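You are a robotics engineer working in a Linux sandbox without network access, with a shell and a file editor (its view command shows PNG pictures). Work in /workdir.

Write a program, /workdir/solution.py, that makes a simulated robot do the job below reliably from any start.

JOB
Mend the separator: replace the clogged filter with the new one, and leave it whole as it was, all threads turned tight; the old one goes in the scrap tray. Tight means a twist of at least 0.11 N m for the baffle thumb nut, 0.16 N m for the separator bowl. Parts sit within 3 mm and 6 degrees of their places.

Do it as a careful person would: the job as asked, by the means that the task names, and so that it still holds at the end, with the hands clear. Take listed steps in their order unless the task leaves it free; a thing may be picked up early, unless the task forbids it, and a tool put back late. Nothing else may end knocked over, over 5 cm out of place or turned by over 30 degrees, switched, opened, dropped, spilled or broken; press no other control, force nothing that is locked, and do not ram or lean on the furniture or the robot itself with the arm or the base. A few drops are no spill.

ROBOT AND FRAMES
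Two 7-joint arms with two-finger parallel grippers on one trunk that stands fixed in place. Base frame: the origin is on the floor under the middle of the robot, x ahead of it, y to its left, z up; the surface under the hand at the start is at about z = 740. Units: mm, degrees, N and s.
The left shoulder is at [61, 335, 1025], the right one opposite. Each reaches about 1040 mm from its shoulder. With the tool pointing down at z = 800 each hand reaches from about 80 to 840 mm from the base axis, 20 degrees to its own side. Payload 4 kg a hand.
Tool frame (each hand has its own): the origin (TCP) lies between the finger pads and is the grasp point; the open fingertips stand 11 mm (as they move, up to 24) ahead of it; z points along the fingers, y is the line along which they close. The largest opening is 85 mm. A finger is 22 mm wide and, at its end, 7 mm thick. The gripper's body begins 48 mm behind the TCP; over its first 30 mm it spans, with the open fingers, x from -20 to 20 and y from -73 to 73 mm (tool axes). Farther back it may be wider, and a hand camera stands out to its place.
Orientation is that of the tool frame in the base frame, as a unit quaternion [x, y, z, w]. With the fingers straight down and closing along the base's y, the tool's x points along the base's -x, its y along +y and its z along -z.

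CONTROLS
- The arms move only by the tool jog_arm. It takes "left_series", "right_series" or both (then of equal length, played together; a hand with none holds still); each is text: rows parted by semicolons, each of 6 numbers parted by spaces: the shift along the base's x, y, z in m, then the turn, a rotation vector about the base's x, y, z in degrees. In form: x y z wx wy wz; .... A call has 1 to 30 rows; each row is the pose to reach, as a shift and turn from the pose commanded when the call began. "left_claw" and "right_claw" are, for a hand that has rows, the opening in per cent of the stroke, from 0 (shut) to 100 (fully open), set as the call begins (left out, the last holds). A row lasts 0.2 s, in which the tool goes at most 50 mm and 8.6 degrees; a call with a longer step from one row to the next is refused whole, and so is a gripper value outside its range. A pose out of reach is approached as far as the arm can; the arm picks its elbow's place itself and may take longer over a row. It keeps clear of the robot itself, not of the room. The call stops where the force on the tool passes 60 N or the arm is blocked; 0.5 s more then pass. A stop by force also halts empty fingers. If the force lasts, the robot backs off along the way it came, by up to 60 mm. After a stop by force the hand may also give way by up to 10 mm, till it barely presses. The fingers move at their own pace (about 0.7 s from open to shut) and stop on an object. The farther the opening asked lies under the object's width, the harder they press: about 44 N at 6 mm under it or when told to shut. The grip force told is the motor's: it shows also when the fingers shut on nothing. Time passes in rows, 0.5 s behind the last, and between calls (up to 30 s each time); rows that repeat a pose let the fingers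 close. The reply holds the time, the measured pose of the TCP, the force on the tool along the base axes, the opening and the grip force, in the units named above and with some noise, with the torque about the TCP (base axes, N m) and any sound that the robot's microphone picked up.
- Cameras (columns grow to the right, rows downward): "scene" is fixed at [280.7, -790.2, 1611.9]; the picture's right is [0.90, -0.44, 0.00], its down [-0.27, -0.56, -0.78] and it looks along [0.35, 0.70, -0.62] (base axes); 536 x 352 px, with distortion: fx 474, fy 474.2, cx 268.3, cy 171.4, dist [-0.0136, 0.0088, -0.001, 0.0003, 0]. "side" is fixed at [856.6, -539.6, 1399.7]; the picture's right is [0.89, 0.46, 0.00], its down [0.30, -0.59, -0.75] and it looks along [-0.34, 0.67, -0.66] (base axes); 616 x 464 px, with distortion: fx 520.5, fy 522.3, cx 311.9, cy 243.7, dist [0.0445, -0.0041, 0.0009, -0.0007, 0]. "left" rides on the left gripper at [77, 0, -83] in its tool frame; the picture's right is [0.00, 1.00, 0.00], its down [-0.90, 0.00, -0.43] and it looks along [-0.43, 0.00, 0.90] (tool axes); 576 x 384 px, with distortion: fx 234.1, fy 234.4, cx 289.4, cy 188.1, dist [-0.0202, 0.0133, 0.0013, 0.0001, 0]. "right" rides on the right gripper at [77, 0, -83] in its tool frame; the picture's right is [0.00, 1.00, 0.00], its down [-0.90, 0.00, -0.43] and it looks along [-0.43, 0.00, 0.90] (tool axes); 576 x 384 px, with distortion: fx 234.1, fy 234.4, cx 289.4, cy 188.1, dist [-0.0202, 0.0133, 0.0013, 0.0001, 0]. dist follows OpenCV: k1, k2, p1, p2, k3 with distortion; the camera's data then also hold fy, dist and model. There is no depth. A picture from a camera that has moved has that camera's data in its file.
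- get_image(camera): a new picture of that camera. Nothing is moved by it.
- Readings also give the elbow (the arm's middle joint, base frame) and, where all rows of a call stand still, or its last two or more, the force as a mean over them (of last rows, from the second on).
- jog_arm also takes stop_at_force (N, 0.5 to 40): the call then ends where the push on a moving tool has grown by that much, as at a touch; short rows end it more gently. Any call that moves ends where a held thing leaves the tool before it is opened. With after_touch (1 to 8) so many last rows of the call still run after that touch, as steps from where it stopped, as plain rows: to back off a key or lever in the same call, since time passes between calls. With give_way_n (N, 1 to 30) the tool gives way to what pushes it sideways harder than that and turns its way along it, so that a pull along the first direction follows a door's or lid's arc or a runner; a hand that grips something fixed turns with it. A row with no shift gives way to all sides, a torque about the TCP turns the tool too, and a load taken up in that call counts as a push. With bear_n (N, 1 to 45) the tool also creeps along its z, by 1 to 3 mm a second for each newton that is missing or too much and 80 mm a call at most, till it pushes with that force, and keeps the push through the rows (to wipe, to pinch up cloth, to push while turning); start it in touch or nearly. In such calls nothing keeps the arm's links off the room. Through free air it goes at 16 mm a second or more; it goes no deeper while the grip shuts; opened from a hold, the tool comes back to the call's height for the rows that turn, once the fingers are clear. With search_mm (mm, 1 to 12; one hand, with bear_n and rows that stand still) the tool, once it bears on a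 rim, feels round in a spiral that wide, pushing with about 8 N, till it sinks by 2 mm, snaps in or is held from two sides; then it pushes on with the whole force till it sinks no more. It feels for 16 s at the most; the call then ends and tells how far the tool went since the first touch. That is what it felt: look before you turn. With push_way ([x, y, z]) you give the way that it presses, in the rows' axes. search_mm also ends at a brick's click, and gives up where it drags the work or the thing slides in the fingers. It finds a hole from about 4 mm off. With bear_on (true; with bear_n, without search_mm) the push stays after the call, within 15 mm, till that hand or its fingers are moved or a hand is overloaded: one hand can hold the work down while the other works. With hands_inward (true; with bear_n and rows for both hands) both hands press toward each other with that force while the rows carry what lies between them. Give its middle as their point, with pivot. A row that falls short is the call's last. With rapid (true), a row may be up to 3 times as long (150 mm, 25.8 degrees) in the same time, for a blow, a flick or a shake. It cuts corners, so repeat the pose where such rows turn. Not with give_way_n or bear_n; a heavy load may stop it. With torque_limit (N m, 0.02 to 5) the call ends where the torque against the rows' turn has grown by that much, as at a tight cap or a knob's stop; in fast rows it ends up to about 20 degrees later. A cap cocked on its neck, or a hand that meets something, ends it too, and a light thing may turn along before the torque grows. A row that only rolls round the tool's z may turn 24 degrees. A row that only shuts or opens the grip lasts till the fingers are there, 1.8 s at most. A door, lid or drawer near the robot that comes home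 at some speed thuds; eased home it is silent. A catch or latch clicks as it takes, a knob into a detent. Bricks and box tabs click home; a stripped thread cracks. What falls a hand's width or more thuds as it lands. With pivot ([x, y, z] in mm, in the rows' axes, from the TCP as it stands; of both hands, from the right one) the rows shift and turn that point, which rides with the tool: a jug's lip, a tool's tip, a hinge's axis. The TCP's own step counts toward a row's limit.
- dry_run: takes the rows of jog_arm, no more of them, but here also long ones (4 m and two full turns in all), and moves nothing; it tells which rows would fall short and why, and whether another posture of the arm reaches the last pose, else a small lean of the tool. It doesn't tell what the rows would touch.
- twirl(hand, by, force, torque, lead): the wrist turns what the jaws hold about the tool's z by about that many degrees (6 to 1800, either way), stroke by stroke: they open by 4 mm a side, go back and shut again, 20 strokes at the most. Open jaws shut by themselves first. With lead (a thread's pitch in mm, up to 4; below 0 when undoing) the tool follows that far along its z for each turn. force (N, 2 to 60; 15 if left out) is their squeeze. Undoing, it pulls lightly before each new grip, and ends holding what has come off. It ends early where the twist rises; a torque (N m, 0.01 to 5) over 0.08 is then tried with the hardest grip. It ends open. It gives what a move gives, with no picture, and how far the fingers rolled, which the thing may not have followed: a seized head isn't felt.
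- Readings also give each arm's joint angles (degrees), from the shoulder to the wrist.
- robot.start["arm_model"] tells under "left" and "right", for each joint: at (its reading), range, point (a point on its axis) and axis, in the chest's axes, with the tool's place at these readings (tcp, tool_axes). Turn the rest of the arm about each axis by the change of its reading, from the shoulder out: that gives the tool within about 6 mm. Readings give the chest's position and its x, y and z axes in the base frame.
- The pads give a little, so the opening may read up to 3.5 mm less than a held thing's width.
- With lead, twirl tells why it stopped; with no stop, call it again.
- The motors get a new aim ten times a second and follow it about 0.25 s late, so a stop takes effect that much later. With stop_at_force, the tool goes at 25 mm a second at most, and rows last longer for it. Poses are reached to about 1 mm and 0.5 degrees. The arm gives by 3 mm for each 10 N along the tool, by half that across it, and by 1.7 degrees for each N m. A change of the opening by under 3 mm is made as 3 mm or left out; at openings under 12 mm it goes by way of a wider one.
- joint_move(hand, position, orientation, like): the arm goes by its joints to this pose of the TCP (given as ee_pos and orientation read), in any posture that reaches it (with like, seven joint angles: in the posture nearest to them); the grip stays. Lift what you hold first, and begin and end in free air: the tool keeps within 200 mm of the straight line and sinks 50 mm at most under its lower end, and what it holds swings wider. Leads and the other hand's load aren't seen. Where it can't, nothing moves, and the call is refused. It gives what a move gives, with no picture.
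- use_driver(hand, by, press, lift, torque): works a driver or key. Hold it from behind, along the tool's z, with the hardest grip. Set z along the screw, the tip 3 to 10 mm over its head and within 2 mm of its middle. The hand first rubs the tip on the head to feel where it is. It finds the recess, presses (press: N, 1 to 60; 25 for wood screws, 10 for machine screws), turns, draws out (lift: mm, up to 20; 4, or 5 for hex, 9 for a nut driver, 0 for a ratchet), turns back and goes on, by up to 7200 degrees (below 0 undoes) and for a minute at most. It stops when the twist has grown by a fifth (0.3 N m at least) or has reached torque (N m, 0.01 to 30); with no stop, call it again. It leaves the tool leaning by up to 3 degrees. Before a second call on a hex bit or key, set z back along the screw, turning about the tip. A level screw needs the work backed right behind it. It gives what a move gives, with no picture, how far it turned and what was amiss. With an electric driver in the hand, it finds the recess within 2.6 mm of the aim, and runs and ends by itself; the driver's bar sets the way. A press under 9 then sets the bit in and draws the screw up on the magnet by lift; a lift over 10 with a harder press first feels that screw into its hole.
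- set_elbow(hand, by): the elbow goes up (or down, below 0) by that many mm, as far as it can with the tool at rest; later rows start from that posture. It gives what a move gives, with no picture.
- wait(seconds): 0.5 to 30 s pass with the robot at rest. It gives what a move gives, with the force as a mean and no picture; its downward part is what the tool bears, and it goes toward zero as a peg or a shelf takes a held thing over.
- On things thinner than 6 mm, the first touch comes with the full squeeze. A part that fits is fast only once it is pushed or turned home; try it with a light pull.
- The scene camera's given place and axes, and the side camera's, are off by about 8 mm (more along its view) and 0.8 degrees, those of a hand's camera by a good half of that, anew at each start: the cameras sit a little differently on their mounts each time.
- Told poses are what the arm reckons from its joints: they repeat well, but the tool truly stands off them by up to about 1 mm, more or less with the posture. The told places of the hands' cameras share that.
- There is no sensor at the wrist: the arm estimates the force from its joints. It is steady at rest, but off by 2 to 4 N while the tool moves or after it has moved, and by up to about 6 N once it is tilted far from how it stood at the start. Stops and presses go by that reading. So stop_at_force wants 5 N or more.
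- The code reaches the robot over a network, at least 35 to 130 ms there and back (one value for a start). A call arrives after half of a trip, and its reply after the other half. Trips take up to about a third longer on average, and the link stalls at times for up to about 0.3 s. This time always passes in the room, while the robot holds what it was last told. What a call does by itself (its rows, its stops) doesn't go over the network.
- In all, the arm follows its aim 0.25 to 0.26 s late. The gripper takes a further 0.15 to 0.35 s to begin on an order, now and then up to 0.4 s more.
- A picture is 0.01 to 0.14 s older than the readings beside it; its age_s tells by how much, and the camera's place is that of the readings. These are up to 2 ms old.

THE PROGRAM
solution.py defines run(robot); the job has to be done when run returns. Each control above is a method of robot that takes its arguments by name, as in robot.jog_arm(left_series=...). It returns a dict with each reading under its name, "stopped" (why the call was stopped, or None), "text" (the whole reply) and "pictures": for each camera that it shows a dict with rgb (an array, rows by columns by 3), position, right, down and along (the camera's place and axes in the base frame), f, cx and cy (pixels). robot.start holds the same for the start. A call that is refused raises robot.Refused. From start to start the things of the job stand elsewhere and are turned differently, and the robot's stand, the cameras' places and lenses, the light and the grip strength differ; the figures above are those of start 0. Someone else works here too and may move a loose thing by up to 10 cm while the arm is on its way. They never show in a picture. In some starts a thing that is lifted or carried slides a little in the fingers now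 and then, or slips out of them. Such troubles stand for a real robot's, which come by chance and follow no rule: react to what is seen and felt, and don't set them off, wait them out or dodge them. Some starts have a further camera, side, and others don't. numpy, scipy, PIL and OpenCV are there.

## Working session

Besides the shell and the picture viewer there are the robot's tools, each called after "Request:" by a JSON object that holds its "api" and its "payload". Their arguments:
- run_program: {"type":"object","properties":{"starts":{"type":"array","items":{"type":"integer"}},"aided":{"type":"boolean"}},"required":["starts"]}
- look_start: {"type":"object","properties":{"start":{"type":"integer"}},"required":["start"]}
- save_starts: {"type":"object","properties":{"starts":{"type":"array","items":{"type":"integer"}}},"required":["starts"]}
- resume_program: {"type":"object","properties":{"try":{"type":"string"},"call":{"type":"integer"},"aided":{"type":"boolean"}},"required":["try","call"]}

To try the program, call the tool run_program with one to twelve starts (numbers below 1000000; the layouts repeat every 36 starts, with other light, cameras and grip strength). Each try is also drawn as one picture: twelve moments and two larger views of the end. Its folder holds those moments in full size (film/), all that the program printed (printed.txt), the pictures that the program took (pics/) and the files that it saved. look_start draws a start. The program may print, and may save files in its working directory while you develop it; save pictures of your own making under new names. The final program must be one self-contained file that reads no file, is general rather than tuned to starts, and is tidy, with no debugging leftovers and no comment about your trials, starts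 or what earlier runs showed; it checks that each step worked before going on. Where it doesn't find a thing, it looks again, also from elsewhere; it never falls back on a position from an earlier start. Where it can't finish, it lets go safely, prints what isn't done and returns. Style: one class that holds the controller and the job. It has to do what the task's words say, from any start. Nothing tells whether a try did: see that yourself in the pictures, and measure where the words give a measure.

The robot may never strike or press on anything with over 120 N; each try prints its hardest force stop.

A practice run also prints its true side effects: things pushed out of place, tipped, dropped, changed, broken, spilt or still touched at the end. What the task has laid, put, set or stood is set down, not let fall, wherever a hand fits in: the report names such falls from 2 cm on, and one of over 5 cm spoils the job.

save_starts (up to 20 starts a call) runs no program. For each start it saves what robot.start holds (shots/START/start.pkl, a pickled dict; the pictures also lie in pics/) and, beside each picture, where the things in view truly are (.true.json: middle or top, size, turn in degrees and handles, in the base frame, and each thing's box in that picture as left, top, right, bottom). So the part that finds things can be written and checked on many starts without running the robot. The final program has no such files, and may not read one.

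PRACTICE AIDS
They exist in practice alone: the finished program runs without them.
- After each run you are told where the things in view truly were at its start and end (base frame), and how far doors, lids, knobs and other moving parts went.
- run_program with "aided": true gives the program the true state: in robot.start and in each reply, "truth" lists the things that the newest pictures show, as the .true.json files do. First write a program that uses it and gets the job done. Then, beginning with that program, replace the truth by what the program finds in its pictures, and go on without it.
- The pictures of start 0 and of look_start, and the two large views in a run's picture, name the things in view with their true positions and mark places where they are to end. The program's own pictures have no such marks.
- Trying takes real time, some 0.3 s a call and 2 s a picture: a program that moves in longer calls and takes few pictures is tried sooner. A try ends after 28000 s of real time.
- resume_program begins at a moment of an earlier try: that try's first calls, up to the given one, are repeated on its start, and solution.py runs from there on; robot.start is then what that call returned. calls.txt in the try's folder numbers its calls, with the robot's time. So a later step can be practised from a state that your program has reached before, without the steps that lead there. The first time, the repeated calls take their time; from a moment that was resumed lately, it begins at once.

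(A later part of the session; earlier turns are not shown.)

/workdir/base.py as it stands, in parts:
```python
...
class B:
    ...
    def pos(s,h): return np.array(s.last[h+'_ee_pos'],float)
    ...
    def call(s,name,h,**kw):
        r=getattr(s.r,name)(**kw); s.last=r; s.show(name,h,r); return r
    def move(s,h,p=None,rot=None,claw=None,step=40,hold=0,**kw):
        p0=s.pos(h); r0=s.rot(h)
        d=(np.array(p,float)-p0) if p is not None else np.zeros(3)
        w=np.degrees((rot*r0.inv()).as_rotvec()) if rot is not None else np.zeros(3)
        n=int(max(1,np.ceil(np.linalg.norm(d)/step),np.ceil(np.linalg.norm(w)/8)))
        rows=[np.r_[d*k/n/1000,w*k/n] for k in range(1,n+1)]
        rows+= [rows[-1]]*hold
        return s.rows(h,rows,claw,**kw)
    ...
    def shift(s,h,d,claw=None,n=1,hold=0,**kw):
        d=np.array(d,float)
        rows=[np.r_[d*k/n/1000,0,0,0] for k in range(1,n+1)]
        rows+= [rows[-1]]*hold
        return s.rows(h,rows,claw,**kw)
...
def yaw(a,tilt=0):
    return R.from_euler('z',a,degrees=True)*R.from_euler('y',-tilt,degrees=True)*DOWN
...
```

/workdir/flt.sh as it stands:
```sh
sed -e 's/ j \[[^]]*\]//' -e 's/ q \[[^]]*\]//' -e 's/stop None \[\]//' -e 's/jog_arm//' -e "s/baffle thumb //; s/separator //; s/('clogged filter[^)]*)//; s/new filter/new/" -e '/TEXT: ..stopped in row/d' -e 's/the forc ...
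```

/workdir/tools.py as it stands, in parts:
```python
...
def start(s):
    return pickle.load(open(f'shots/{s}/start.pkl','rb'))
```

```bash
cd /workdir; cat > exp.py <<'E'
def run(robot):
    b=B(robot)
    h='right'
    S=np.array([665.,-50,0]); Z=lambda z:np.array([0,0,z])
    PB=np.array([591.,-169,0]); PN=np.array([590.,-261,0]); F=np.array([693.,-164,0]); T=np.array([665.,180,0])
    show=b.show
    def trial(name,z0,dz,offs):
        for o in offs:
            b.show=lambda *a:None
            b.settle(h,S+Z(z0)+[o[0],o[1],0],yaw(0))
            r=b.shift(h,[0,0,-dz],n=min(30,int(dz)),stop_at_force=6)
            t=robot.get_image(camera='side')['truth']
            print(name,o,b.pos(h)-S,r[h+'_force'],bool(r['stopped']),[(x['centre'],x['tilt']) for x in t if x['name'] in(name,'separator head')])
            b.shift(h,[0,0,z0-b.pos(h)[2]],n=3)
        b.show=show
    trial('new filter',866,14,[(0,0),(1,0),(-1,0),(0,1.5),(0,-1.5),(2,0),(-2,0),(0,2.5),(0,-2.5),(3,0),(-3,0)])
    b.settle(h,S+Z(866),yaw(0))
    b.shift(h,[0,0,-50],n=25,stop_at_force=6); b.tr()
    b.grip(h,40)
    b.move(h,S+Z(880),yaw(0)); b.tr()
    b.move(h,PN+Z(880),yaw(0))
    b.settle(h,PN+Z(773.5),yaw(0))
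    b.grip(h,0)
    b.move(h,PN+Z(870),yaw(0))
    trial('baffle thumb nut',860,12,[(0,0),(1,0),(-1,0),(0,1),(0,-1),(0,1.5),(0,-1.5),(2,0),(-2,0),(0,2.5),(0,-2.5)])
    b.settle(h,S+Z(860)+[2.5,1,0],yaw(0))
    b.shift(h,[0,0,-12],n=12,stop_at_force=6)
    b.shift(h,[0,0,0],hold=2,bear_n=8,search_mm=4); b.tr()
    b.move(h,S+Z(865),yaw(0))
    b.settle(h,S+Z(860),yaw(0))
    b.shift(h,[0,0,-12],n=12,stop_at_force=6); b.tr()
    for i in range(5):
        r=b.call('twirl',h,hand=h,by=1800,force=15,lead=1.25,torque=0.25); b.tr()
        if r['stopped']: break
    b.grip(h,45)
    b.move(h,S+Z(885),yaw(0))
    b.move(h,PB+Z(885),yaw(0),claw=70)
    b.settle(h,PB+Z(786),yaw(0))
    b.grip(h,0)
    b.move(h,PB+Z(880),yaw(0))
    b.move(h,S+Z(880),yaw(0))
    b.move(h,S+Z(840),yaw(0))
    trial('separator bowl',838,18,[(0,0),(1,0),(-1,0),(0,1.5),(0,-1.5),(2,0),(-2,0),(0,2.5),(0,-2.5),(3,0),(-3,0)])
    b.settle(h,S+Z(838),yaw(0))
    b.shift(h,[0,0,-18],n=18,stop_at_force=6); b.tr()
    b.show=lambda *a:None
    tot=0
    b.grip(h,50); b.roll(h,-20); b.grip(h,0)
    for k in range(7):
        r=b.roll(h,240,dz=-1.0,step=12,torque_limit=0.2); print(r['stopped'],r[h+'_torque'],r[h+'_force'],r[h+'_joint angles'],b.pos(h)); b.tr()
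        if r['stopped']: break
        b.grip(h,50); b.roll(h,-240); b.grip(h,0)
    b.grip(h,50); b.move(h,None,yaw(0)); b.grip(h,0)
    for i in range(24):
        a=5
        r=b.roll(h,a,step=3,hold=0); tot+=a
        s=''
        if i%2==0:
            t=robot.get_image(camera='side')['truth']; s=[(x['yaw'],x['centre'][2]) for x in t if x['name'] in('separator bowl','separator head')]
        extra=[l for l in r['text'].split('\n') if not l.startswith(('clock','left_','right_','chest','right joints'))]
        print(tot,'Tz',r[h+'_torque'][2],'Fz',r[h+'_force'][2],s,extra)
    b.grip(h,60); b.shift(h,[0,0,70],n=3)
E
cat base.py exp.py > solution.py
```

```text
(no output)
```

Request:
{"api": "resume_program", "payload": {"try": "009_start0", "call": 121, "aided": true}}

```text
start 0: the program ran to its end; ended at 827 s after 353 calls; force stops 0; side effects: none; picture: runs/012_start0/film.png
truly, at the start (base frame, mm): new filter middle [693.0, -164.0, 761.0], turned 58.0 degrees; baffle thumb nut middle [665.0, -50.0, 826.0], turned -90.0 degrees; separator bowl middle [665.0, -50.0, 820.0], turned -90.0 degrees; clogged filter middle [665.0, -50.0, 807.0], turned -90.0 degrees; trap scrap top [665.0, 180.0, 752.0], turned -90.0 degrees; scrap tray middle [665.0, 180.0, 759.0], turned -90.0 degrees; separator head middle [665.0, -50.0, 790.0], turned -90.0 degrees; separator project board middle [655.0, -50.0, 752.0], turned -90.0 degrees
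truly, at the end (base frame, mm): new filter middle [666.0, -49.0, 807.0], turned 63.0 degrees; baffle thumb nut middle [665.0, -50.0, 826.0], turned 156.0 degrees; separator bowl middle [665.0, -50.0, 820.0], turned -32.0 degrees; clogged filter middle [571.0, 41.0, 761.0], turned -89.0 degrees; trap scrap top [665.0, 180.0, 752.0], turned -90.0 degrees; separator head middle [665.0, -50.0, 790.0], turned -91.0 degrees; separator project board middle [655.0, -50.0, 752.0], turned -90.0 degrees; scrap tray middle [665.0, 180.0, 759.0], turned -90.0 degrees; separator leaflet middle [933.0, -10.0, 873.0], turned -86.0 degrees
, ('baffle thumb nut', [666.0, -50.0, 826.0], 157.0, 0), ('separator bowl', [666.0, -50.0, 823.0], 91.0, 0), ('clogged filter', [570.0, 41.0, 761.0], -89.0, 0)]
None [-0.04, 0.05, 0.01] [-3.5, 1.1, 2.4] [19.9, 61.9, -13.9, 46.2, 12.3, 73.1, -70.5] [664.8 -49.2 824.8]
   TRUTH [('new filter', [666.0, -49.0, 807.0], 64.0, 0), ('baffle thumb nut', [666.0, -50.0, 826.0], 157.0, 0), ('separator bowl', [666.0, -50.0, 822.0], -149.0, 0), ('clogged filter', [570.0, 41.0, 761.0], -89.0, 0)]
None [-0.06, -0.1, 0.01] [-3.6, 0.8, -0.4] [19.6, 62.3, -14.9, 45.8, 13.3, 73.5, -71.0] [665.3 -49.5 823.3]
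   TRUTH [('new filter', [666.0, -49.0, 807.0], 64.0, 0), ('baffle thumb nut', [666.0, -50.0, 826.0], 157.0, 0), ('separator bowl', [666.0, -50.0, 821.0], -30.0, 0), ('clogged filter', [570.0, 41.0, 761.0], -89.0, 0)]
None [0.0, 0.12, 0.06] [-2.9, 0.8, -0.9] [19.2, 62.2, -15.9, 46.4, 14.0, 72.9, -71.0] [665.2 -49.3 822.5]
   TRUTH [('new filter', [666.0, -49.0, 807.0], 64.0, 0), ('baffle thumb nut', [666.0, -50.0, 826.0], 157.0, 0), ('separator bowl', [666.0, -50.0, 820.0], 90.0, 0), ('clogged filter', [570.0, 41.0, 761.0], -89.0, 0)]
stopped in row 11 (right hand): the torque grew by the amount asked; the commanded pose is now the measured one [-0.05, -0.12, -0.26] [-1.4, 0.2, 0.8] [12.9, 66.4, -39.2, 45.1, 36.6, 77.6, 42.2] [665.5 -49.9 821.6]
   TRUTH [('new filter', [666.0, -49.0, 807.0], 64.0, 0), ('baffle thumb nut', [665.0, -49.0, 826.0], 158.0, 0), ('separator bowl', [665.0, -49.0, 820.0], -24.0, 0), ('clogged filter', [571.0, 41.0, 761.0], -89.0, 0)]
5 Tz 0.26 Fz 0.2 [(-29.0, 820.0), (-91.0, 790.0)] []
10 Tz 0.42 Fz 0.5  []
15 Tz 0.4 Fz 1.0 [(-32.0, 820.0), (-91.0, 790.0)] []
20 Tz 0.7 Fz 1.0  []
25 Tz 0.72 Fz 0.0 [(-32.0, 820.0), (-91.0, 790.0)] []
30 Tz 0.66 Fz -0.5  []
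35 Tz 0.54 Fz -0.2 [(-32.0, 820.0), (-91.0, 790.0)] []
40 Tz 0.44 Fz -0.8  []
45 Tz 0.21 Fz -0.6 [(-32.0, 820.0), (-91.0, 790.0)] []
50 Tz 0.74 Fz -1.1  []
55 Tz 0.83 Fz -1.6 [(-32.0, 820.0), (-91.0, 790.0)] []
60 Tz 0.75 Fz -0.2  []
65 Tz 0.44 Fz -2.5 [(-32.0, 820.0), (-91.0, 790.0)] []
70 Tz 0.29 Fz -2.3  []
75 Tz 0.15 Fz -0.8 [(-32.0, 820.0), (-91.0, 790.0)] []
80 Tz 0.86 Fz -0.9  []
85 Tz 0.83 Fz -0.6 [(-32.0, 820.0), (-91.0, 790.0)] []
90 Tz 0.68 Fz -0.5  []
95 Tz 0.52 Fz -1.4 [(-32.0, 820.0), (-91.0, 790.0)] []
100 Tz 0.41 Fz -1.1  []
105 Tz 0.28 Fz -0.8 [(-32.0, 820.0), (-91.0, 790.0)] []
110 Tz 0.9 Fz -0.8  []
115 Tz 0.71 Fz -0.2 [(-32.0, 820.0), (-91.0, 790.0)] []
120 Tz 0.67 Fz 0.7  []
```

```bash
cd /workdir; d=$(ls -d runs/* | tail -1); echo $d; cat $d/printed.txt | sh flt.sh | head -150; tail -3 $d/calls.txt
```

```text
runs/012_start0
new (0, 0) [1.000e-01 1.000e-01 8.516e+02] [-0.8, 1.6, 1.3] False [([666.0, -50.0, 834.0], 0), ([665.0, -50.0, 790.0], 0)]
new (1, 0) [2.000e-01 0.000e+00 8.604e+02] [-1.2, 1.7, 1.1] True [([666.0, -50.0, 843.0], 0), ([665.0, -50.0, 790.0], 0)]
new (-1, 0) [-1.100e+00  2.000e-01  8.524e+02] [-1.8, 1.4, 2.2] False [([665.0, -50.0, 835.0], 0), ([665.0, -50.0, 790.0], 0)]
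new (0, 1.5) [0.000e+00 7.000e-01 8.596e+02] [-0.9, 1.7, 0.3] True [([666.0, -49.0, 842.0], 0), ([665.0, -50.0, 790.0], 0)]
new (0, -1.5) [  0.   -1.3 852.9] [-0.7, 1.7, 0.1] False [([666.0, -51.0, 835.0], 0), ([665.0, -50.0, 790.0], 1)]
new (2, 0) [2.200e+00 2.000e-01 8.619e+02] [-2.2, 1.8, 0.0] True [([668.0, -50.0, 844.0], 0), ([665.0, -50.0, 790.0], 0)]
new (-2, 0) [-1.400e+00  2.000e-01  8.519e+02] [-0.8, 2.0, 2.2] False [([664.0, -50.0, 834.0], 0), ([665.0, -50.0, 790.0], 0)]
new (0, 2.5) [3.000e-01 1.900e+00 8.616e+02] [-2.0, -0.5, 1.0] True [([666.0, -48.0, 844.0], 0), ([665.0, -50.0, 790.0], 0)]
new (0, -2.5) [-3.000e-01 -1.500e+00  8.609e+02] [-1.8, 1.2, 0.4] True [([665.0, -51.0, 843.0], 0), ([665.0, -50.0, 790.0], 0)]
new (3, 0) [ 3.300e+00 -3.000e-01  8.626e+02] [-0.8, 1.2, 0.4] True [([669.0, -50.0, 845.0], 0), ([665.0, -50.0, 790.0], 0)]
new (-3, 0) [-2.400e+00  2.000e-01  8.603e+02] [0.1, 2.5, 0.7] True [([664.0, -50.0, 843.0], 1), ([665.0, -50.0, 790.0], 0)]
settled t 312.4 pos [664.5, -48.8, 866.7] F [0.1, 0.7, -0.5] T [-0.24, 0.01, -0.02] gap 22.1 43.7 
 t 314.2 pos [665.0, -49.5, 860.6] F [0.0, 0.0, 0.9] T [-0.04, 0.07, 0.0] gap 22.1 43.7 stop stopped in row 6 (right hand): force
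   TRUTH [('new', [666.0, -49.0, 843.0], 58.0, 0), ('nut', [590.0, -261.0, 754.0], 151.0, 0), ('bowl', [591.0, -169.0, 783.0], -29.0, 0), ]
 t 315.7 pos [665.0, -49.5, 860.5] F [0.5, 0.3, 0.6] T [-0.03, 0.07, 0.01] gap 39.6 0.2 
 t 316.5 pos [665.4, -49.9, 879.2] F [-0.6, 0.6, -1.3] T [-0.13, 0.02, 0.12] gap 39.6 0.1 
   TRUTH [('new', [664.0, -50.0, 807.0], 63.0, 0), ('nut', [590.0, -261.0, 754.0], 151.0, 0), ('bowl', [591.0, -169.0, 783.0], -29.0, 0), ]
 t 318.4 pos [589.5, -261.0, 880.9] F [-1.0, 0.4, 0.0] T [-0.08, -0.12, 0.07] gap 39.6 0.0 
settled t 322.7 pos [590.1, -261.7, 773.1] F [-1.6, 1.2, -1.1] T [-0.26, -0.25, -0.07] gap 39.6 0.1 
 t 324.1 pos [589.9, -261.5, 774.1] F [-1.9, 0.5, -0.7] T [-0.22, -0.25, -0.06] gap 26.0 43.7 
 t 325.4 pos [590.3, -260.7, 869.6] F [-0.3, 0.0, -0.4] T [-0.07, -0.06, 0.01] gap 26.0 43.6 
nut (0, 0) [ 0.000e+00 -4.000e-01  8.528e+02] [0.1, 0.0, 1.7] True [([665.0, -50.0, 833.0], 0), ([665.0, -50.0, 790.0], 0)]
nut (1, 0) [ 1.000e+00 -1.000e-01  8.532e+02] [-0.6, 1.2, -0.8] True [([666.0, -50.0, 834.0], 0), ([666.0, -50.0, 790.0], 0)]
nut (-1, 0) [-3.00e-01 -3.00e-01  8.53e+02] [0.0, 1.5, 1.0] True [([665.0, -50.0, 834.0], 0), ([665.0, -50.0, 790.0], 0)]
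nut (0, 1) [-1.000e-01  6.000e-01  8.544e+02] [-1.6, -0.2, 0.0] True [([665.0, -49.0, 835.0], 0), ([665.0, -50.0, 790.0], 0)]
nut (0, -1) [ 1.000e-01 -4.000e-01  8.528e+02] [0.1, 1.4, 1.1] True [([665.0, -50.0, 833.0], 0), ([665.0, -50.0, 790.0], 0)]
nut (0, 1.5) [  0.    1.2 853.3] [-0.6, -2.3, -0.9] True [([665.0, -49.0, 834.0], 0), ([665.0, -49.0, 790.0], 1)]
nut (0, -1.5) [-2.000e-01 -5.000e-01  8.531e+02] [-1.0, 1.4, 1.7] True [([665.0, -50.0, 833.0], 0), ([665.0, -50.0, 790.0], 0)]
nut (2, 0) [1.900e+00 2.000e-01 8.534e+02] [-1.6, 1.6, 2.4] True [([667.0, -49.0, 834.0], 1), ([666.0, -49.0, 790.0], 1)]
nut (-2, 0) [-1.500e+00 -4.000e-01  8.536e+02] [-0.3, 0.1, -0.7] True [([663.0, -50.0, 834.0], 1), ([664.0, -50.0, 790.0], 1)]
nut (0, 2.5) [1.000e-01 2.500e+00 8.538e+02] [-0.8, -0.6, -2.1] True [([665.0, -48.0, 834.0], 2), ([665.0, -49.0, 791.0], 2)]
nut (0, -2.5) [ 3.000e-01 -2.800e+00  8.548e+02] [-0.5, 1.4, -2.1] True [([665.0, -53.0, 834.0], 2), ([665.0, -51.0, 791.0], 2)]
settled t 418.1 pos [667.3, -49.1, 859.9] F [-2.0, -3.9, -3.1] T [-0.41, -0.01, 0.02] gap 25.3 43.6 
 t 420.5 pos [667.8, -48.8, 854.9] F [-1.2, -2.4, -1.7] T [-0.32, -0.01, -0.06] gap 25.3 43.7 stop stopped in row 9 (right hand): force
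 t 437.7 pos [666.8, -47.7, 853.6] F [-5.6, -5.8, 5.8] T [-0.68, -0.08, -0.05] gap 25.3 44.2 
    TEXT: ['the right tool went since the first touch: [-1.3, 1.4, -1.5]']
   TRUTH [('new', [666.0, -48.0, 808.0], 64.0, 2), ('nut', [667.0, -47.0, 834.0], 164.0, 2), ('bowl', [591.0, -169.0, 783.0], -29.0, 0), ]
 t 438.5 pos [666.5, -48.2, 859.4] F [0.2, -2.2, -4.6] T [-0.43, -0.08, -0.1] gap 25.3 43.6 
settled t 442.4 pos [664.2, -49.6, 859.8] F [-1.6, 3.7, -1.8] T [0.39, -0.04, -0.05] gap 25.3 44.1 
 t 445.4 pos [665.5, -50.2, 853.2] F [-1.2, 3.1, -0.9] T [0.02, -0.12, -0.01] gap 25.3 43.9 stop stopped in row 12 (right hand): force
   TRUTH [('new', [665.0, -50.0, 807.0], 64.0, 0), ('nut', [665.0, -50.0, 833.0], 166.0, 0), ('bowl', [591.0, -169.0, 783.0], -29.0, 0), ]
twirl t 513.0 pos [665.3, -47.8, 851.1] F [0.4, 1.3, -0.9] T [-0.2, 0.05, -0.01] gap 38.0 0.1 
    TEXT: ['fingers rolled: 1030.0', 'strokes: 6']
   TRUTH [('new', [665.0, -50.0, 807.0], 64.0, 0), ('nut', [665.0, -50.0, 830.0], -146.0, 0), ('bowl', [591.0, -169.0, 783.0], -29.0, 0), ]
twirl t 573.5 pos [663.7, -48.7, 851.1] F [-1.3, -0.8, -0.8] T [0.1, -0.11, 0.01] gap 38.0 0.0 
    TEXT: ['fingers rolled: 730.0', 'strokes: 5']
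   TRUTH [('new', [665.0, -50.0, 807.0], 64.0, 0), ('nut', [665.0, -50.0, 827.0], -156.0, 0), ('bowl', [591.0, -169.0, 783.0], -29.0, 0), ]
twirl t 624.8 pos [664.6, -49.3, 850.4] F [-1.3, 1.3, 0.2] T [-0.25, -0.11, 0.07] gap 38.0 0.1 stop the twist at the wrist rose to the torque asked for []
    TEXT: ['fingers rolled: 399.0', 'strokes: 5', 'stopped: the twist at the wrist rose to the torque asked for']
   TRUTH [('new', [664.0, -49.0, 807.0], 65.0, 0), ('nut', [665.0, -50.0, 826.0], 158.0, 0), ('bowl', [591.0, -169.0, 783.0], -29.0, 0), ]
 t 626.0 pos [664.7, -49.3, 850.4] F [-1.3, 1.3, 0.2] T [-0.26, -0.1, 0.08] gap 45.3 0.0 
 t 630.6 pos [664.7, -49.2, 885.4] F [-1.9, 1.5, -2.3] T [-0.21, -0.14, 0.04] gap 45.3 0.0 
 t 632.0 pos [590.8, -169.2, 885.4] F [0.4, 1.5, 0.2] T [-0.27, 0.13, 0.05] gap 60.0 0.1 
settled t 636.3 pos [591.1, -168.4, 785.2] F [-0.9, 2.2, -0.2] T [-0.36, -0.13, 0.13] gap 60.0 0.1 
 t 637.7 pos [591.4, -168.6, 785.6] F [-1.1, 2.1, -0.1] T [-0.34, -0.16, 0.12] gap 40.0 44.1 
 t 638.8 pos [591.3, -169.2, 880.4] F [0.0, 1.0, -2.8] T [-0.08, 0.06, 0.01] gap 40.0 43.6 
 t 640.2 pos [664.9, -50.7, 879.0] F [-2.5, 0.3, -0.3] T [-0.16, -0.33, 0.02] gap 40.0 43.4 
 t 641.7 pos [665.6, -50.1, 842.2] F [-1.8, 0.8, -0.3] T [-0.1, -0.2, 0.03] gap 40.0 43.9 
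bowl (0, 0) [3.000e-01 1.000e-01 8.262e+02] [-0.8, -0.1, 1.5] True [([665.0, -50.0, 824.0], 0), ([665.0, -50.0, 790.0], 0)]
bowl (1, 0) [8.00e-01 1.00e-01 8.26e+02] [-0.7, 0.4, 0.8] True [([665.0, -50.0, 824.0], 0), ([665.0, -50.0, 790.0], 0)]
bowl (-1, 0) [-1.100e+00  4.000e-01  8.265e+02] [0.2, -0.1, -0.8] True [([663.0, -50.0, 825.0], 2), ([664.0, -50.0, 791.0], 2)]
bowl (0, 1.5) [  1.3   1.2 833.4] [-1.7, -0.3, -2.7] True [([666.0, -49.0, 831.0], 1), ([666.0, -49.0, 797.0], 1)]
bowl (0, -1.5) [ 0.000e+00 -5.000e-01  8.264e+02] [1.8, 2.9, 3.5] True [([665.0, -50.0, 824.0], 0), ([665.0, -50.0, 790.0], 0)]
bowl (2, 0) [1.100e+00 6.000e-01 8.274e+02] [0.1, 0.6, -2.1] True [([666.0, -49.0, 825.0], 1), ([666.0, -50.0, 791.0], 1)]
bowl (-2, 0) [-1.300e+00  4.000e-01  8.265e+02] [0.3, -0.7, 1.8] True [([663.0, -50.0, 825.0], 1), ([664.0, -50.0, 790.0], 1)]
bowl (0, 2.5) [-5.000e-01  1.700e+00  8.297e+02] [-1.7, 1.8, 1.3] True [([664.0, -48.0, 828.0], 3), ([665.0, -50.0, 790.0], 0)]
bowl (0, -2.5) [-5.000e-01 -5.000e-01  8.266e+02] [-0.4, 3.3, 0.0] True [([664.0, -50.0, 825.0], 1), ([665.0, -50.0, 790.0], 1)]
bowl (3, 0) [ 3.500e+00 -2.000e-01  8.319e+02] [-1.9, 2.0, -0.3] True [([668.0, -50.0, 830.0], 1), ([665.0, -50.0, 790.0], 0)]
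bowl (-3, 0) [-1.70e+00  2.00e-01  8.27e+02] [-0.8, 1.3, 2.3] True [([663.0, -50.0, 825.0], 2), ([664.0, -50.0, 791.0], 2)]
settled t 729.6 pos [665.2, -50.0, 838.2] F [-5.6, 0.5, -1.9] T [-0.07, -0.09, 0.03] gap 40.0 43.5 
 t 734.1 pos [665.6, -50.1, 826.0] F [-2.5, 0.5, -1.0] T [-0.06, -0.01, 0.15] gap 40.0 43.8 stop stopped in row 18 (right hand): force
   TRUTH [('new', [666.0, -50.0, 807.0], 64.0, 0), ('nut', [665.0, -50.0, 826.0], 157.0, 0), ('bowl', [665.0, -50.0, 824.0], -29.0, 0), ]
None [-0.15, -0.04, -0.01] [-3.1, 2.3, 0.1] [24.2, 61.0, -0.7, 46.4, -0.1, 72.8, -64.6] [665.  -48.9 825.5]
   TRUTH [('new', [666.0, -49.0, 807.0], 64.0, 0), ('nut', [666.0, -50.0, 826.0], 157.0, 0), ('bowl', [666.0, -50.0, 823.0], 91.0, 0), ]
None [-0.04, 0.05, 0.01] [-3.5, 1.1, 2.4] [19.9, 61.9, -13.9, 46.2, 12.3, 73.1, -70.5] [664.8 -49.2 824.8]
   TRUTH [('new', [666.0, -49.0, 807.0], 64.0, 0), ('nut', [666.0, -50.0, 826.0], 157.0, 0), ('bowl', [666.0, -50.0, 822.0], -149.0, 0), ]
None [-0.06, -0.1, 0.01] [-3.6, 0.8, -0.4] [19.6, 62.3, -14.9, 45.8, 13.3, 73.5, -71.0] [665.3 -49.5 823.3]
   TRUTH [('new', [666.0, -49.0, 807.0], 64.0, 0), ('nut', [666.0, -50.0, 826.0], 157.0, 0), ('bowl', [666.0, -50.0, 821.0], -30.0, 0), ]
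None [0.0, 0.12, 0.06] [-2.9, 0.8, -0.9] [19.2, 62.2, -15.9, 46.4, 14.0, 72.9, -71.0] [665.2 -49.3 822.5]
   TRUTH [('new', [666.0, -49.0, 807.0], 64.0, 0), ('nut', [666.0, -50.0, 826.0], 157.0, 0), ('bowl', [666.0, -50.0, 820.0], 90.0, 0), ]
stopped in row 11 (right hand): the torque grew by the amount asked; the commanded pose is now the measured one [-0.05, -0.12, -0.26] [-1.4, 0.2, 0.8] [12.9, 66.4, -39.2, 45.1, 36.6, 77.6, 42.2] [665.5 -49.9 821.6]
   TRUTH [('new', [666.0, -49.0, 807.0], 64.0, 0), ('nut', [665.0, -49.0, 826.0], 158.0, 0), ('bowl', [665.0, -49.0, 820.0], -24.0, 0), ]
5 Tz 0.26 Fz 0.2 [(-29.0, 820.0), (-91.0, 790.0)] []
10 Tz 0.42 Fz 0.5  []
15 Tz 0.4 Fz 1.0 [(-32.0, 820.0), (-91.0, 790.0)] []
20 Tz 0.7 Fz 1.0  []
25 Tz 0.72 Fz 0.0 [(-32.0, 820.0), (-91.0, 790.0)] []
30 Tz 0.66 Fz -0.5  []
35 Tz 0.54 Fz -0.2 [(-32.0, 820.0), (-91.0, 790.0)] []
40 Tz 0.44 Fz -0.8  []
45 Tz 0.21 Fz -0.6 [(-32.0, 820.0), (-91.0, 790.0)] []
50 Tz 0.74 Fz -1.1  []
55 Tz 0.83 Fz -1.6 [(-32.0, 820.0), (-91.0, 790.0)] []
60 Tz 0.75 Fz -0.2  []
65 Tz 0.44 Fz -2.5 [(-32.0, 820.0), (-91.0, 790.0)] []
70 Tz 0.29 Fz -2.3  []
75 Tz 0.15 Fz -0.8 [(-32.0, 820.0), (-91.0, 790.0)] []
80 Tz 0.86 Fz -0.9  []
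85 Tz 0.83 Fz -0.6 [(-32.0, 820.0), (-91.0, 790.0)] []
90 Tz 0.68 Fz -0.5  []
95 Tz 0.52 Fz -1.4 [(-32.0, 820.0), (-91.0, 790.0)] []
100 Tz 0.41 Fz -1.1  []
105 Tz 0.28 Fz -0.8 [(-32.0, 820.0), (-91.0, 790.0)] []
110 Tz 0.9 Fz -0.8  []
115 Tz 0.71 Fz -0.2 [(-32.0, 820.0), (-91.0, 790.0)] []
120 Tz 0.67 Fz 0.7  []
472 823.5 s jog_arm
473 825.6 s jog_arm
474 826.8 s jog_arm
```

```bash
cd /workdir; cat > exp.py <<'E'
def run(robot):
    b=B(robot); b.show=lambda *a:None
    T={t['name']:t for t in robot.start['truth']}
    S=np.array(T['separator bowl']['centre']); S[2]=0; Z=lambda z:np.array([0,0,z])
    h='left' if S[1]>-20 else 'right'; sg=1 if h=='left' else -1
    o='left' if h=='right' else 'right'
    b.move(o,[330,-sg*430,1100],yaw(0))
    k=[0]
    def pic():
        p=robot.get_image(camera=h)['pictures'][h]
        pickle.dump(dict(pic=p,pos=b.pos(h),quat=b.last[h+'_orientation'],truth=T,hand=h,joints=b.last[h+'_joint angles']),open('c%02d.pkl'%k[0],'wb')); k[0]+=1
        print(k[0]-1,b.pos(h),b.last[h+'_joint angles'],[l for l in b.last['text'].split('\n') if 'reach' in l])
    b.move(h,S+[-130,0,980],yaw(0),hold=1); pic()
    b.move(h,S+[-60,70,900],yaw(0),hold=1); pic()
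    b.move(h,S+[-60,-70,900],yaw(0),hold=1); pic()
    b.move(h,S+[-40,0,880],yaw(0,25),hold=1); pic()
    b.move(h,S+Z(874),yaw(0),hold=1); pic()
    for a in (90,180,270):
        b.roll(h,-sg*90); pic()
    b.move(h,S+Z(835),None,hold=1); pic()
    for a in (180,90,0):
        b.roll(h,sg*90); pic()
    b.move(h,S+Z(874),yaw(0))
    print(robot.dry_run(**{h+'_series':'0.2 0 0 0 0 0'})['text'])
    print(robot.dry_run(**{h+'_series':'-0.1 0 0 0 0 0'}))
E
cat base.py exp.py > solution.py
```

```text
(no output)
```

Request:
{"api": "run_program", "payload": {"starts": [1,2,3,5,6,7,8,10,17,22,33,35], "aided": true}}

```text
start 1: the program ran to its end; ended at 28 s after 28 calls; force stops 0; side effects: none; picture: runs/013_start1/film.png
truly, at the start (base frame, mm): new filter middle [645.0, -240.0, 761.0], turned -147.0 degrees; baffle thumb nut middle [665.0, -150.0, 826.0], turned -90.0 degrees; separator bowl middle [665.0, -150.0, 820.0], turned -90.0 degrees; clogged filter middle [665.0, -150.0, 807.0], turned -90.0 degrees; trap scrap top [665.0, 80.0, 752.0], turned -90.0 degrees; scrap tray middle [665.0, 80.0, 759.0], turned -90.0 degrees; separator head middle [665.0, -150.0, 790.0], turned -90.0 degrees; separator project board middle [655.0, -150.0, 752.0], turned -90.0 degrees
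truly, at the end (base frame, mm): new filter middle [645.0, -240.0, 761.0], turned -147.0 degrees; baffle thumb nut middle [665.0, -150.0, 826.0], turned -90.0 degrees; separator bowl middle [665.0, -150.0, 820.0], turned -90.0 degrees; clogged filter middle [665.0, -150.0, 807.0], turned -90.0 degrees; trap scrap top [665.0, 80.0, 752.0], turned -90.0 degrees; separator head middle [665.0, -150.0, 790.0], turned -90.0 degrees; separator project board middle [655.0, -150.0, 752.0], turned -90.0 degrees; scrap tray middle [665.0, 80.0, 759.0], turned -90.0 degrees; separator leaflet middle [948.0, -168.0, 873.0], turned -90.0 degrees
0 [ 535.6 -149.6  979.6] [-12.8, 47.7, -70.6, 77.1, 44.5, 84.9, 125.6] []
1 [604.3 -80.9 900.2] [0.7, 60.1, -63.4, 62.2, 51.2, 83.8, 126.3] []
2 [ 605.5 -219.9  900.5] [-17.5, 57.0, -66.3, 73.6, 51.2, 80.2, 134.6] []
3 [ 625.3 -150.1  879.8] [-11.4, 49.5, -58.8, 96.2, 74.6, 53.6, 103.3] []
4 [ 664.5 -149.5  873.6] [-3.8, 64.6, -61.7, 54.7, 53.1, 84.2, 137.5] []
5 [ 665.3 -149.   874.5] [18.3, 52.4, 4.3, 55.7, -3.4, 72.2, 74.9] []
6 [ 664.6 -149.8  873.9] [39.8, 63.6, 66.8, 57.3, -55.5, 87.0, 10.7] []
7 [ 664.1 -149.7  873.9] [42.1, 68.1, 78.6, 58.3, -65.7, 92.2, -76.0] []
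8 [ 665.4 -149.9  834.9] [42.5, 71.0, 77.7, 60.7, -67.8, 88.9, -74.3] []
9 [ 665.3 -149.3  834.1] [22.5, 55.1, 14.3, 58.5, -12.6, 68.1, -9.5] []
10 [ 665.  -149.6  835.1] [-2.2, 64.5, -52.6, 57.0, 47.4, 77.4, 49.0] []
11 [ 665.  -150.3  835.2] [-5.8, 69.5, -67.2, 58.0, 60.6, 82.6, 133.9] []
right hand would fall short: row 1 (row 1: joint 4 at its end (1 is at the shoulder); short by 110.0 mm and 0.0 degrees; no clear posture reaches the last pose from here)
{'stopped': None, 'text': 'every row is in reach', 'every row is in reach': '', 'truth': [{'name': 'new filter', 'centre': [645.0, -240.0, 761.0], 'size': [22.0, 22.0, 26.0], 'yaw': -147.0, 'tilt': 0, 'foot_top_z': [748.0, 774.0]}, {'name': 'baffle thumb nut', 'centre': [665.0, -150.0, 826.0], 'size': [26.0, 26.0, 12.0], 'yaw': -90.0, 'tilt': 0, 'foot_top_z': [820.0, 832.0]}, {'name': 'separator bowl', 'centre': [665.0, -150.0, 820.0], 'size': [43.0, 43.0, 71.0], 'yaw': -90.0, 'tilt': 0, 'foot_top_z': [784.0, 855.0]}, {'name': 'clogged filter', 'centre': [665.0, -150.0, 807.0], 'size': [22.0, 22.0, 26.0], 'yaw': -90.0, 'tilt': 0, 'foot_top_z': [794.0, 820.0]}, {'name': 'trap scrap', 'top': [665.0, 80.0, 752.0], 'size': [114.0, 84.0], 'yaw': -90.0}, {'name': 'separator head', 'centre': [665.0, -150.0, 790.0], 'size': [86.0, 44.0, 84.0], 'yaw': -90.0, 'tilt': 0, 'foot_top_z': [748.0, 832.0]}, {'name': 'separator project board', 'centre': [655.0, -150.0, 752.0], 'size': [800.0, 300.0, 24.0], 'yaw': -90.0, 'tilt': 0, 'foot_top_z': [740.0, 764.0]}, {'name': 'scrap tray', 'centre': [665.0, 80.0, 759.0], 'size': [120.0, 90.0, 22.0], 'yaw': -90.0, 'tilt': 0, 'foot_top_z': [748.0, 770.0]}, {'name': 'separator leaflet', 'centre': [948.0, -168.0, 873.0], 'size': [420.0, 193.0, 265.0], 'yaw': -90.0, 'tilt': 0, 'foot_top_z': [740.0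, 1005.0]}], 'pictures': {}}

start 2: the program ran to its end; ended at 27 s after 28 calls; force stops 0; side effects: none; picture: runs/013_start2/film.png
truly, at the start (base frame, mm): new filter middle [699.0, -308.0, 761.0], turned -21.0 degrees; baffle thumb nut middle [715.0, -100.0, 826.0], turned -90.0 degrees; separator bowl middle [715.0, -100.0, 820.0], turned -90.0 degrees; clogged filter middle [715.0, -100.0, 807.0], turned -90.0 degrees; trap scrap top [715.0, 130.0, 752.0], turned -90.0 degrees; scrap tray middle [715.0, 130.0, 759.0], turned -90.0 degrees; separator head middle [715.0, -100.0, 790.0], turned -90.0 degrees; separator project board middle [705.0, -100.0, 752.0], turned -90.0 degrees
truly, at the end (base frame, mm): new filter middle [699.0, -308.0, 761.0], turned -21.0 degrees; baffle thumb nut middle [715.0, -100.0, 826.0], turned -90.0 degrees; separator bowl middle [715.0, -100.0, 820.0], turned -90.0 degrees; clogged filter middle [715.0, -100.0, 807.0], turned -90.0 degrees; trap scrap top [715.0, 130.0, 752.0], turned -90.0 degrees; separator head middle [715.0, -100.0, 790.0], turned -90.0 degrees; separator project board middle [705.0, -100.0, 752.0], turned -90.0 degrees; separator leaflet middle [975.0, -118.0, 873.0], turned -89.0 degrees; scrap tray middle [715.0, 130.0, 759.0], turned -90.0 degrees
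0 [584.2 -99.8 979.9] [1.0, 49.0, -55.1, 61.2, 38.3, 86.4, 133.0] []
1 [654.8 -29.8 900. ] [14.1, 64.0, -49.2, 38.9, 43.0, 88.5, 137.5] []
2 [ 655.  -170.3  900.6] [-4.5, 57.8, -52.3, 57.4, 42.6, 81.3, 142.1] []
3 [675.3 -99.5 879.6] [2.1, 49.8, -44.0, 82.1, 62.5, 50.3, 113.0] []
4 [714.9 -99.8 874. ] [10.5, 70.1, -49.2, 27.4, 45.2, 91.3, 149.0] []
5 [715.1 -99.9 874.1] [22.1, 64.7, 13.2, 29.4, -12.2, 86.6, 73.9] []
6 [715.  -99.9 874.2] [26.8, 65.8, 34.7, 30.1, -31.4, 88.7, -10.3] []
7 [ 714.9 -100.2  874. ] [29.2, 66.8, 45.5, 31.0, -41.0, 90.1, -98.1] []
8 [714.6 -99.8 835.4] [30.7, 68.8, 46.9, 35.4, -43.1, 85.6, -95.9] []
9 [714.7 -99.3 835.5] [15.3, 66.9, -17.5, 33.3, 16.7, 81.0, -25.0] []
10 [ 715.4 -100.   835.3] [10.3, 70.1, -40.8, 32.7, 38.1, 84.2, 58.8] []
11 [ 715.7 -100.   835.5] [7.7, 74.2, -60.8, 31.9, 57.0, 89.0, 145.0] []
right hand would fall short: row 1 (row 1: joint 4 at its end (1 is at the shoulder); short by 174.0 mm and 0.0 degrees; no clear posture reaches the last pose from here)
{'stopped': None, 'text': 'every row is in reach', 'every row is in reach': '', 'truth': [{'name': 'new filter', 'centre': [699.0, -308.0, 761.0], 'size': [22.0, 22.0, 26.0], 'yaw': -21.0, 'tilt': 0, 'foot_top_z': [748.0, 774.0]}, {'name': 'baffle thumb nut', 'centre': [715.0, -100.0, 826.0], 'size': [26.0, 26.0, 12.0], 'yaw': -90.0, 'tilt': 0, 'foot_top_z': [820.0, 832.0]}, {'name': 'separator bowl', 'centre': [715.0, -100.0, 820.0], 'size': [43.0, 43.0, 71.0], 'yaw': -90.0, 'tilt': 0, 'foot_top_z': [784.0, 855.0]}, {'name': 'clogged filter', 'centre': [715.0, -100.0, 807.0], 'size': [22.0, 22.0, 26.0], 'yaw': -90.0, 'tilt': 0, 'foot_top_z': [794.0, 820.0]}, {'name': 'trap scrap', 'top': [715.0, 130.0, 752.0], 'size': [114.0, 84.0], 'yaw': -90.0}, {'name': 'separator head',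 'centre': [715.0, -100.0, 790.0], 'size': [86.0, 44.0, 84.0], 'yaw': -90.0, 'tilt': 0, 'foot_top_z': [748.0, 832.0]}, {'name': 'separator project board', 'centre': [705.0, -100.0, 752.0], 'size': [800.0, 300.0, 24.0], 'yaw': -90.0, 'tilt': 0, 'foot_top_z': [740.0, 764.0]}, {'name': 'separator leaflet', 'centre': [975.0, -118.0, 873.0], 'size': [420.0, 193.0, 265.0], 'yaw': -89.0, 'tilt': 0, 'foot_top_z': [740.0, 1005.0]}, {'name': 'scrap tray', 'centre': [715.0, 130.0, 759.0], 'size': [120.0, 90.0, 22.0], 'yaw': -90.0, 'tilt': 0, 'foot_top_z': [748.0, 770.0]}], 'pictures': {}}

start 3: the program ran to its end; ended at 32 s after 28 calls; force stops 0; side effects: none; picture: runs/013_start3/film.png
truly, at the start (base frame, mm): new filter middle [748.0, -313.0, 761.0], turned 71.0 degrees; baffle thumb nut middle [715.0, -150.0, 826.0], turned -90.0 degrees; separator bowl middle [715.0, -150.0, 820.0], turned -90.0 degrees; clogged filter middle [715.0, -150.0, 807.0], turned -90.0 degrees; trap scrap top [715.0, 80.0, 752.0], turned -90.0 degrees; scrap tray middle [715.0, 80.0, 759.0], turned -90.0 degrees
truly, at the end (base frame, mm): new filter middle [748.0, -313.0, 761.0], turned 71.0 degrees; baffle thumb nut middle [715.0, -150.0, 826.0], turned -90.0 degrees; separator bowl middle [715.0, -150.0, 820.0], turned -90.0 degrees; clogged filter middle [715.0, -150.0, 807.0], turned -90.0 degrees; trap scrap top [715.0, 80.0, 752.0], turned -90.0 degrees; separator head middle [715.0, -150.0, 790.0], turned -90.0 degrees; separator project board middle [705.0, -150.0, 752.0], turned -90.0 degrees; scrap tray middle [715.0, 80.0, 759.0], turned -90.0 degrees; separator leaflet middle [982.0, -136.0, 873.0], turned -90.0 degrees
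.   873.8] [33.5, 75.1, 90.0, 39.1, -80.3, 101.5, -175.6] ['right hand out of reach, approached as far as the arm can: row 1 (row 1: joint 7 at its end (1 is at the shoulder); short by 0.0 mm and 16.0 degrees)']
6 [ 714.4 -150.   873.6] [33.5, 77.2, 97.1, 39.1, -87.0, 104.3, -175.4] ['right hand out of reach, approached as far as the arm can: row 1 (row 1: joint 7 at its end (1 is at the shoulder); short by 0.0 mm and 18.0 degrees)']
7 [ 713.6 -149.2  873.8] [33.8, 78.1, 99.9, 40.3, -89.9, 105.2, -175.2] ['right hand out of reach, approached as far as the arm can: row 1 (row 1: joint 7 at its end (1 is at the shoulder); short by 1.0 mm and 18.0 degrees)']
8 [ 714.7 -150.1  834.9] [34.9, 80.9, 98.0, 43.5, -89.7, 101.9, -173.5] []
9 [ 714.9 -150.6  835.6] [34.3, 81.2, 98.9, 42.5, -90.8, 102.7, -83.6] []
10 [ 715.5 -150.2  834.6] [34.1, 82.3, 102.2, 41.7, -93.7, 104.1, 5.4] []
11 [ 715.2 -150.1  834.7] [34.5, 83.1, 104.6, 42.8, -95.9, 104.8, 96.1] []
right hand would fall short: row 1 (row 1: joint 4 at its end (1 is at the shoulder); short by 159.0 mm and 0.0 degrees; no clear posture reaches the last pose from here)
{'stopped': None, 'text': 'every row is in reach', 'every row is in reach': '', 'truth': [{'name': 'new filter', 'centre': [748.0, -313.0, 761.0], 'size': [22.0, 22.0, 26.0], 'yaw': 71.0, 'tilt': 0, 'foot_top_z': [748.0, 774.0]}, {'name': 'baffle thumb nut', 'centre': [715.0, -150.0, 826.0], 'size': [26.0, 26.0, 12.0], 'yaw': -90.0, 'tilt': 0, 'foot_top_z': [820.0, 832.0]}, {'name': 'separator bowl', 'centre': [715.0, -150.0, 820.0], 'size': [43.0, 43.0, 71.0], 'yaw': -90.0, 'tilt': 0, 'foot_top_z': [784.0, 855.0]}, {'name': 'clogged filter', 'centre': [715.0, -150.0, 807.0], 'size': [22.0, 22.0, 26.0], 'yaw': -90.0, 'tilt': 0, 'foot_top_z': [794.0, 820.0]}, {'name':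 'trap scrap', 'top': [715.0, 80.0, 752.0], 'size': [114.0, 84.0], 'yaw': -90.0}, {'name': 'separator head', 'centre': [715.0, -150.0, 790.0], 'size': [86.0, 44.0, 84.0], 'yaw': -90.0, 'tilt': 0, 'foot_top_z': [748.0, 832.0]}, {'name': 'separator project board', 'centre': [705.0, -150.0, 752.0], 'size': [800.0, 300.0, 24.0], 'yaw': -90.0, 'tilt': 0, 'foot_top_z': [740.0, 764.0]}, {'name': 'scrap tray', 'centre': [715.0, 80.0, 759.0], 'size': [120.0, 90.0, 22.0], 'yaw': -90.0, 'tilt': 0, 'foot_top_z': [748.0, 770.0]}, {'name': 'separator leaflet', 'centre': [982.0, -136.0, 873.0], 'size': [420.0, 193.0, 265.0], 'yaw': -90.0, 'tilt': 0, 'foot_top_z': [740.0, 1005.0]}], 'pictures': {}}

start 5: the program ran to its end; ended at 28 s after 28 calls; force stops 0; side effects: none; picture: runs/013_start5/film.png
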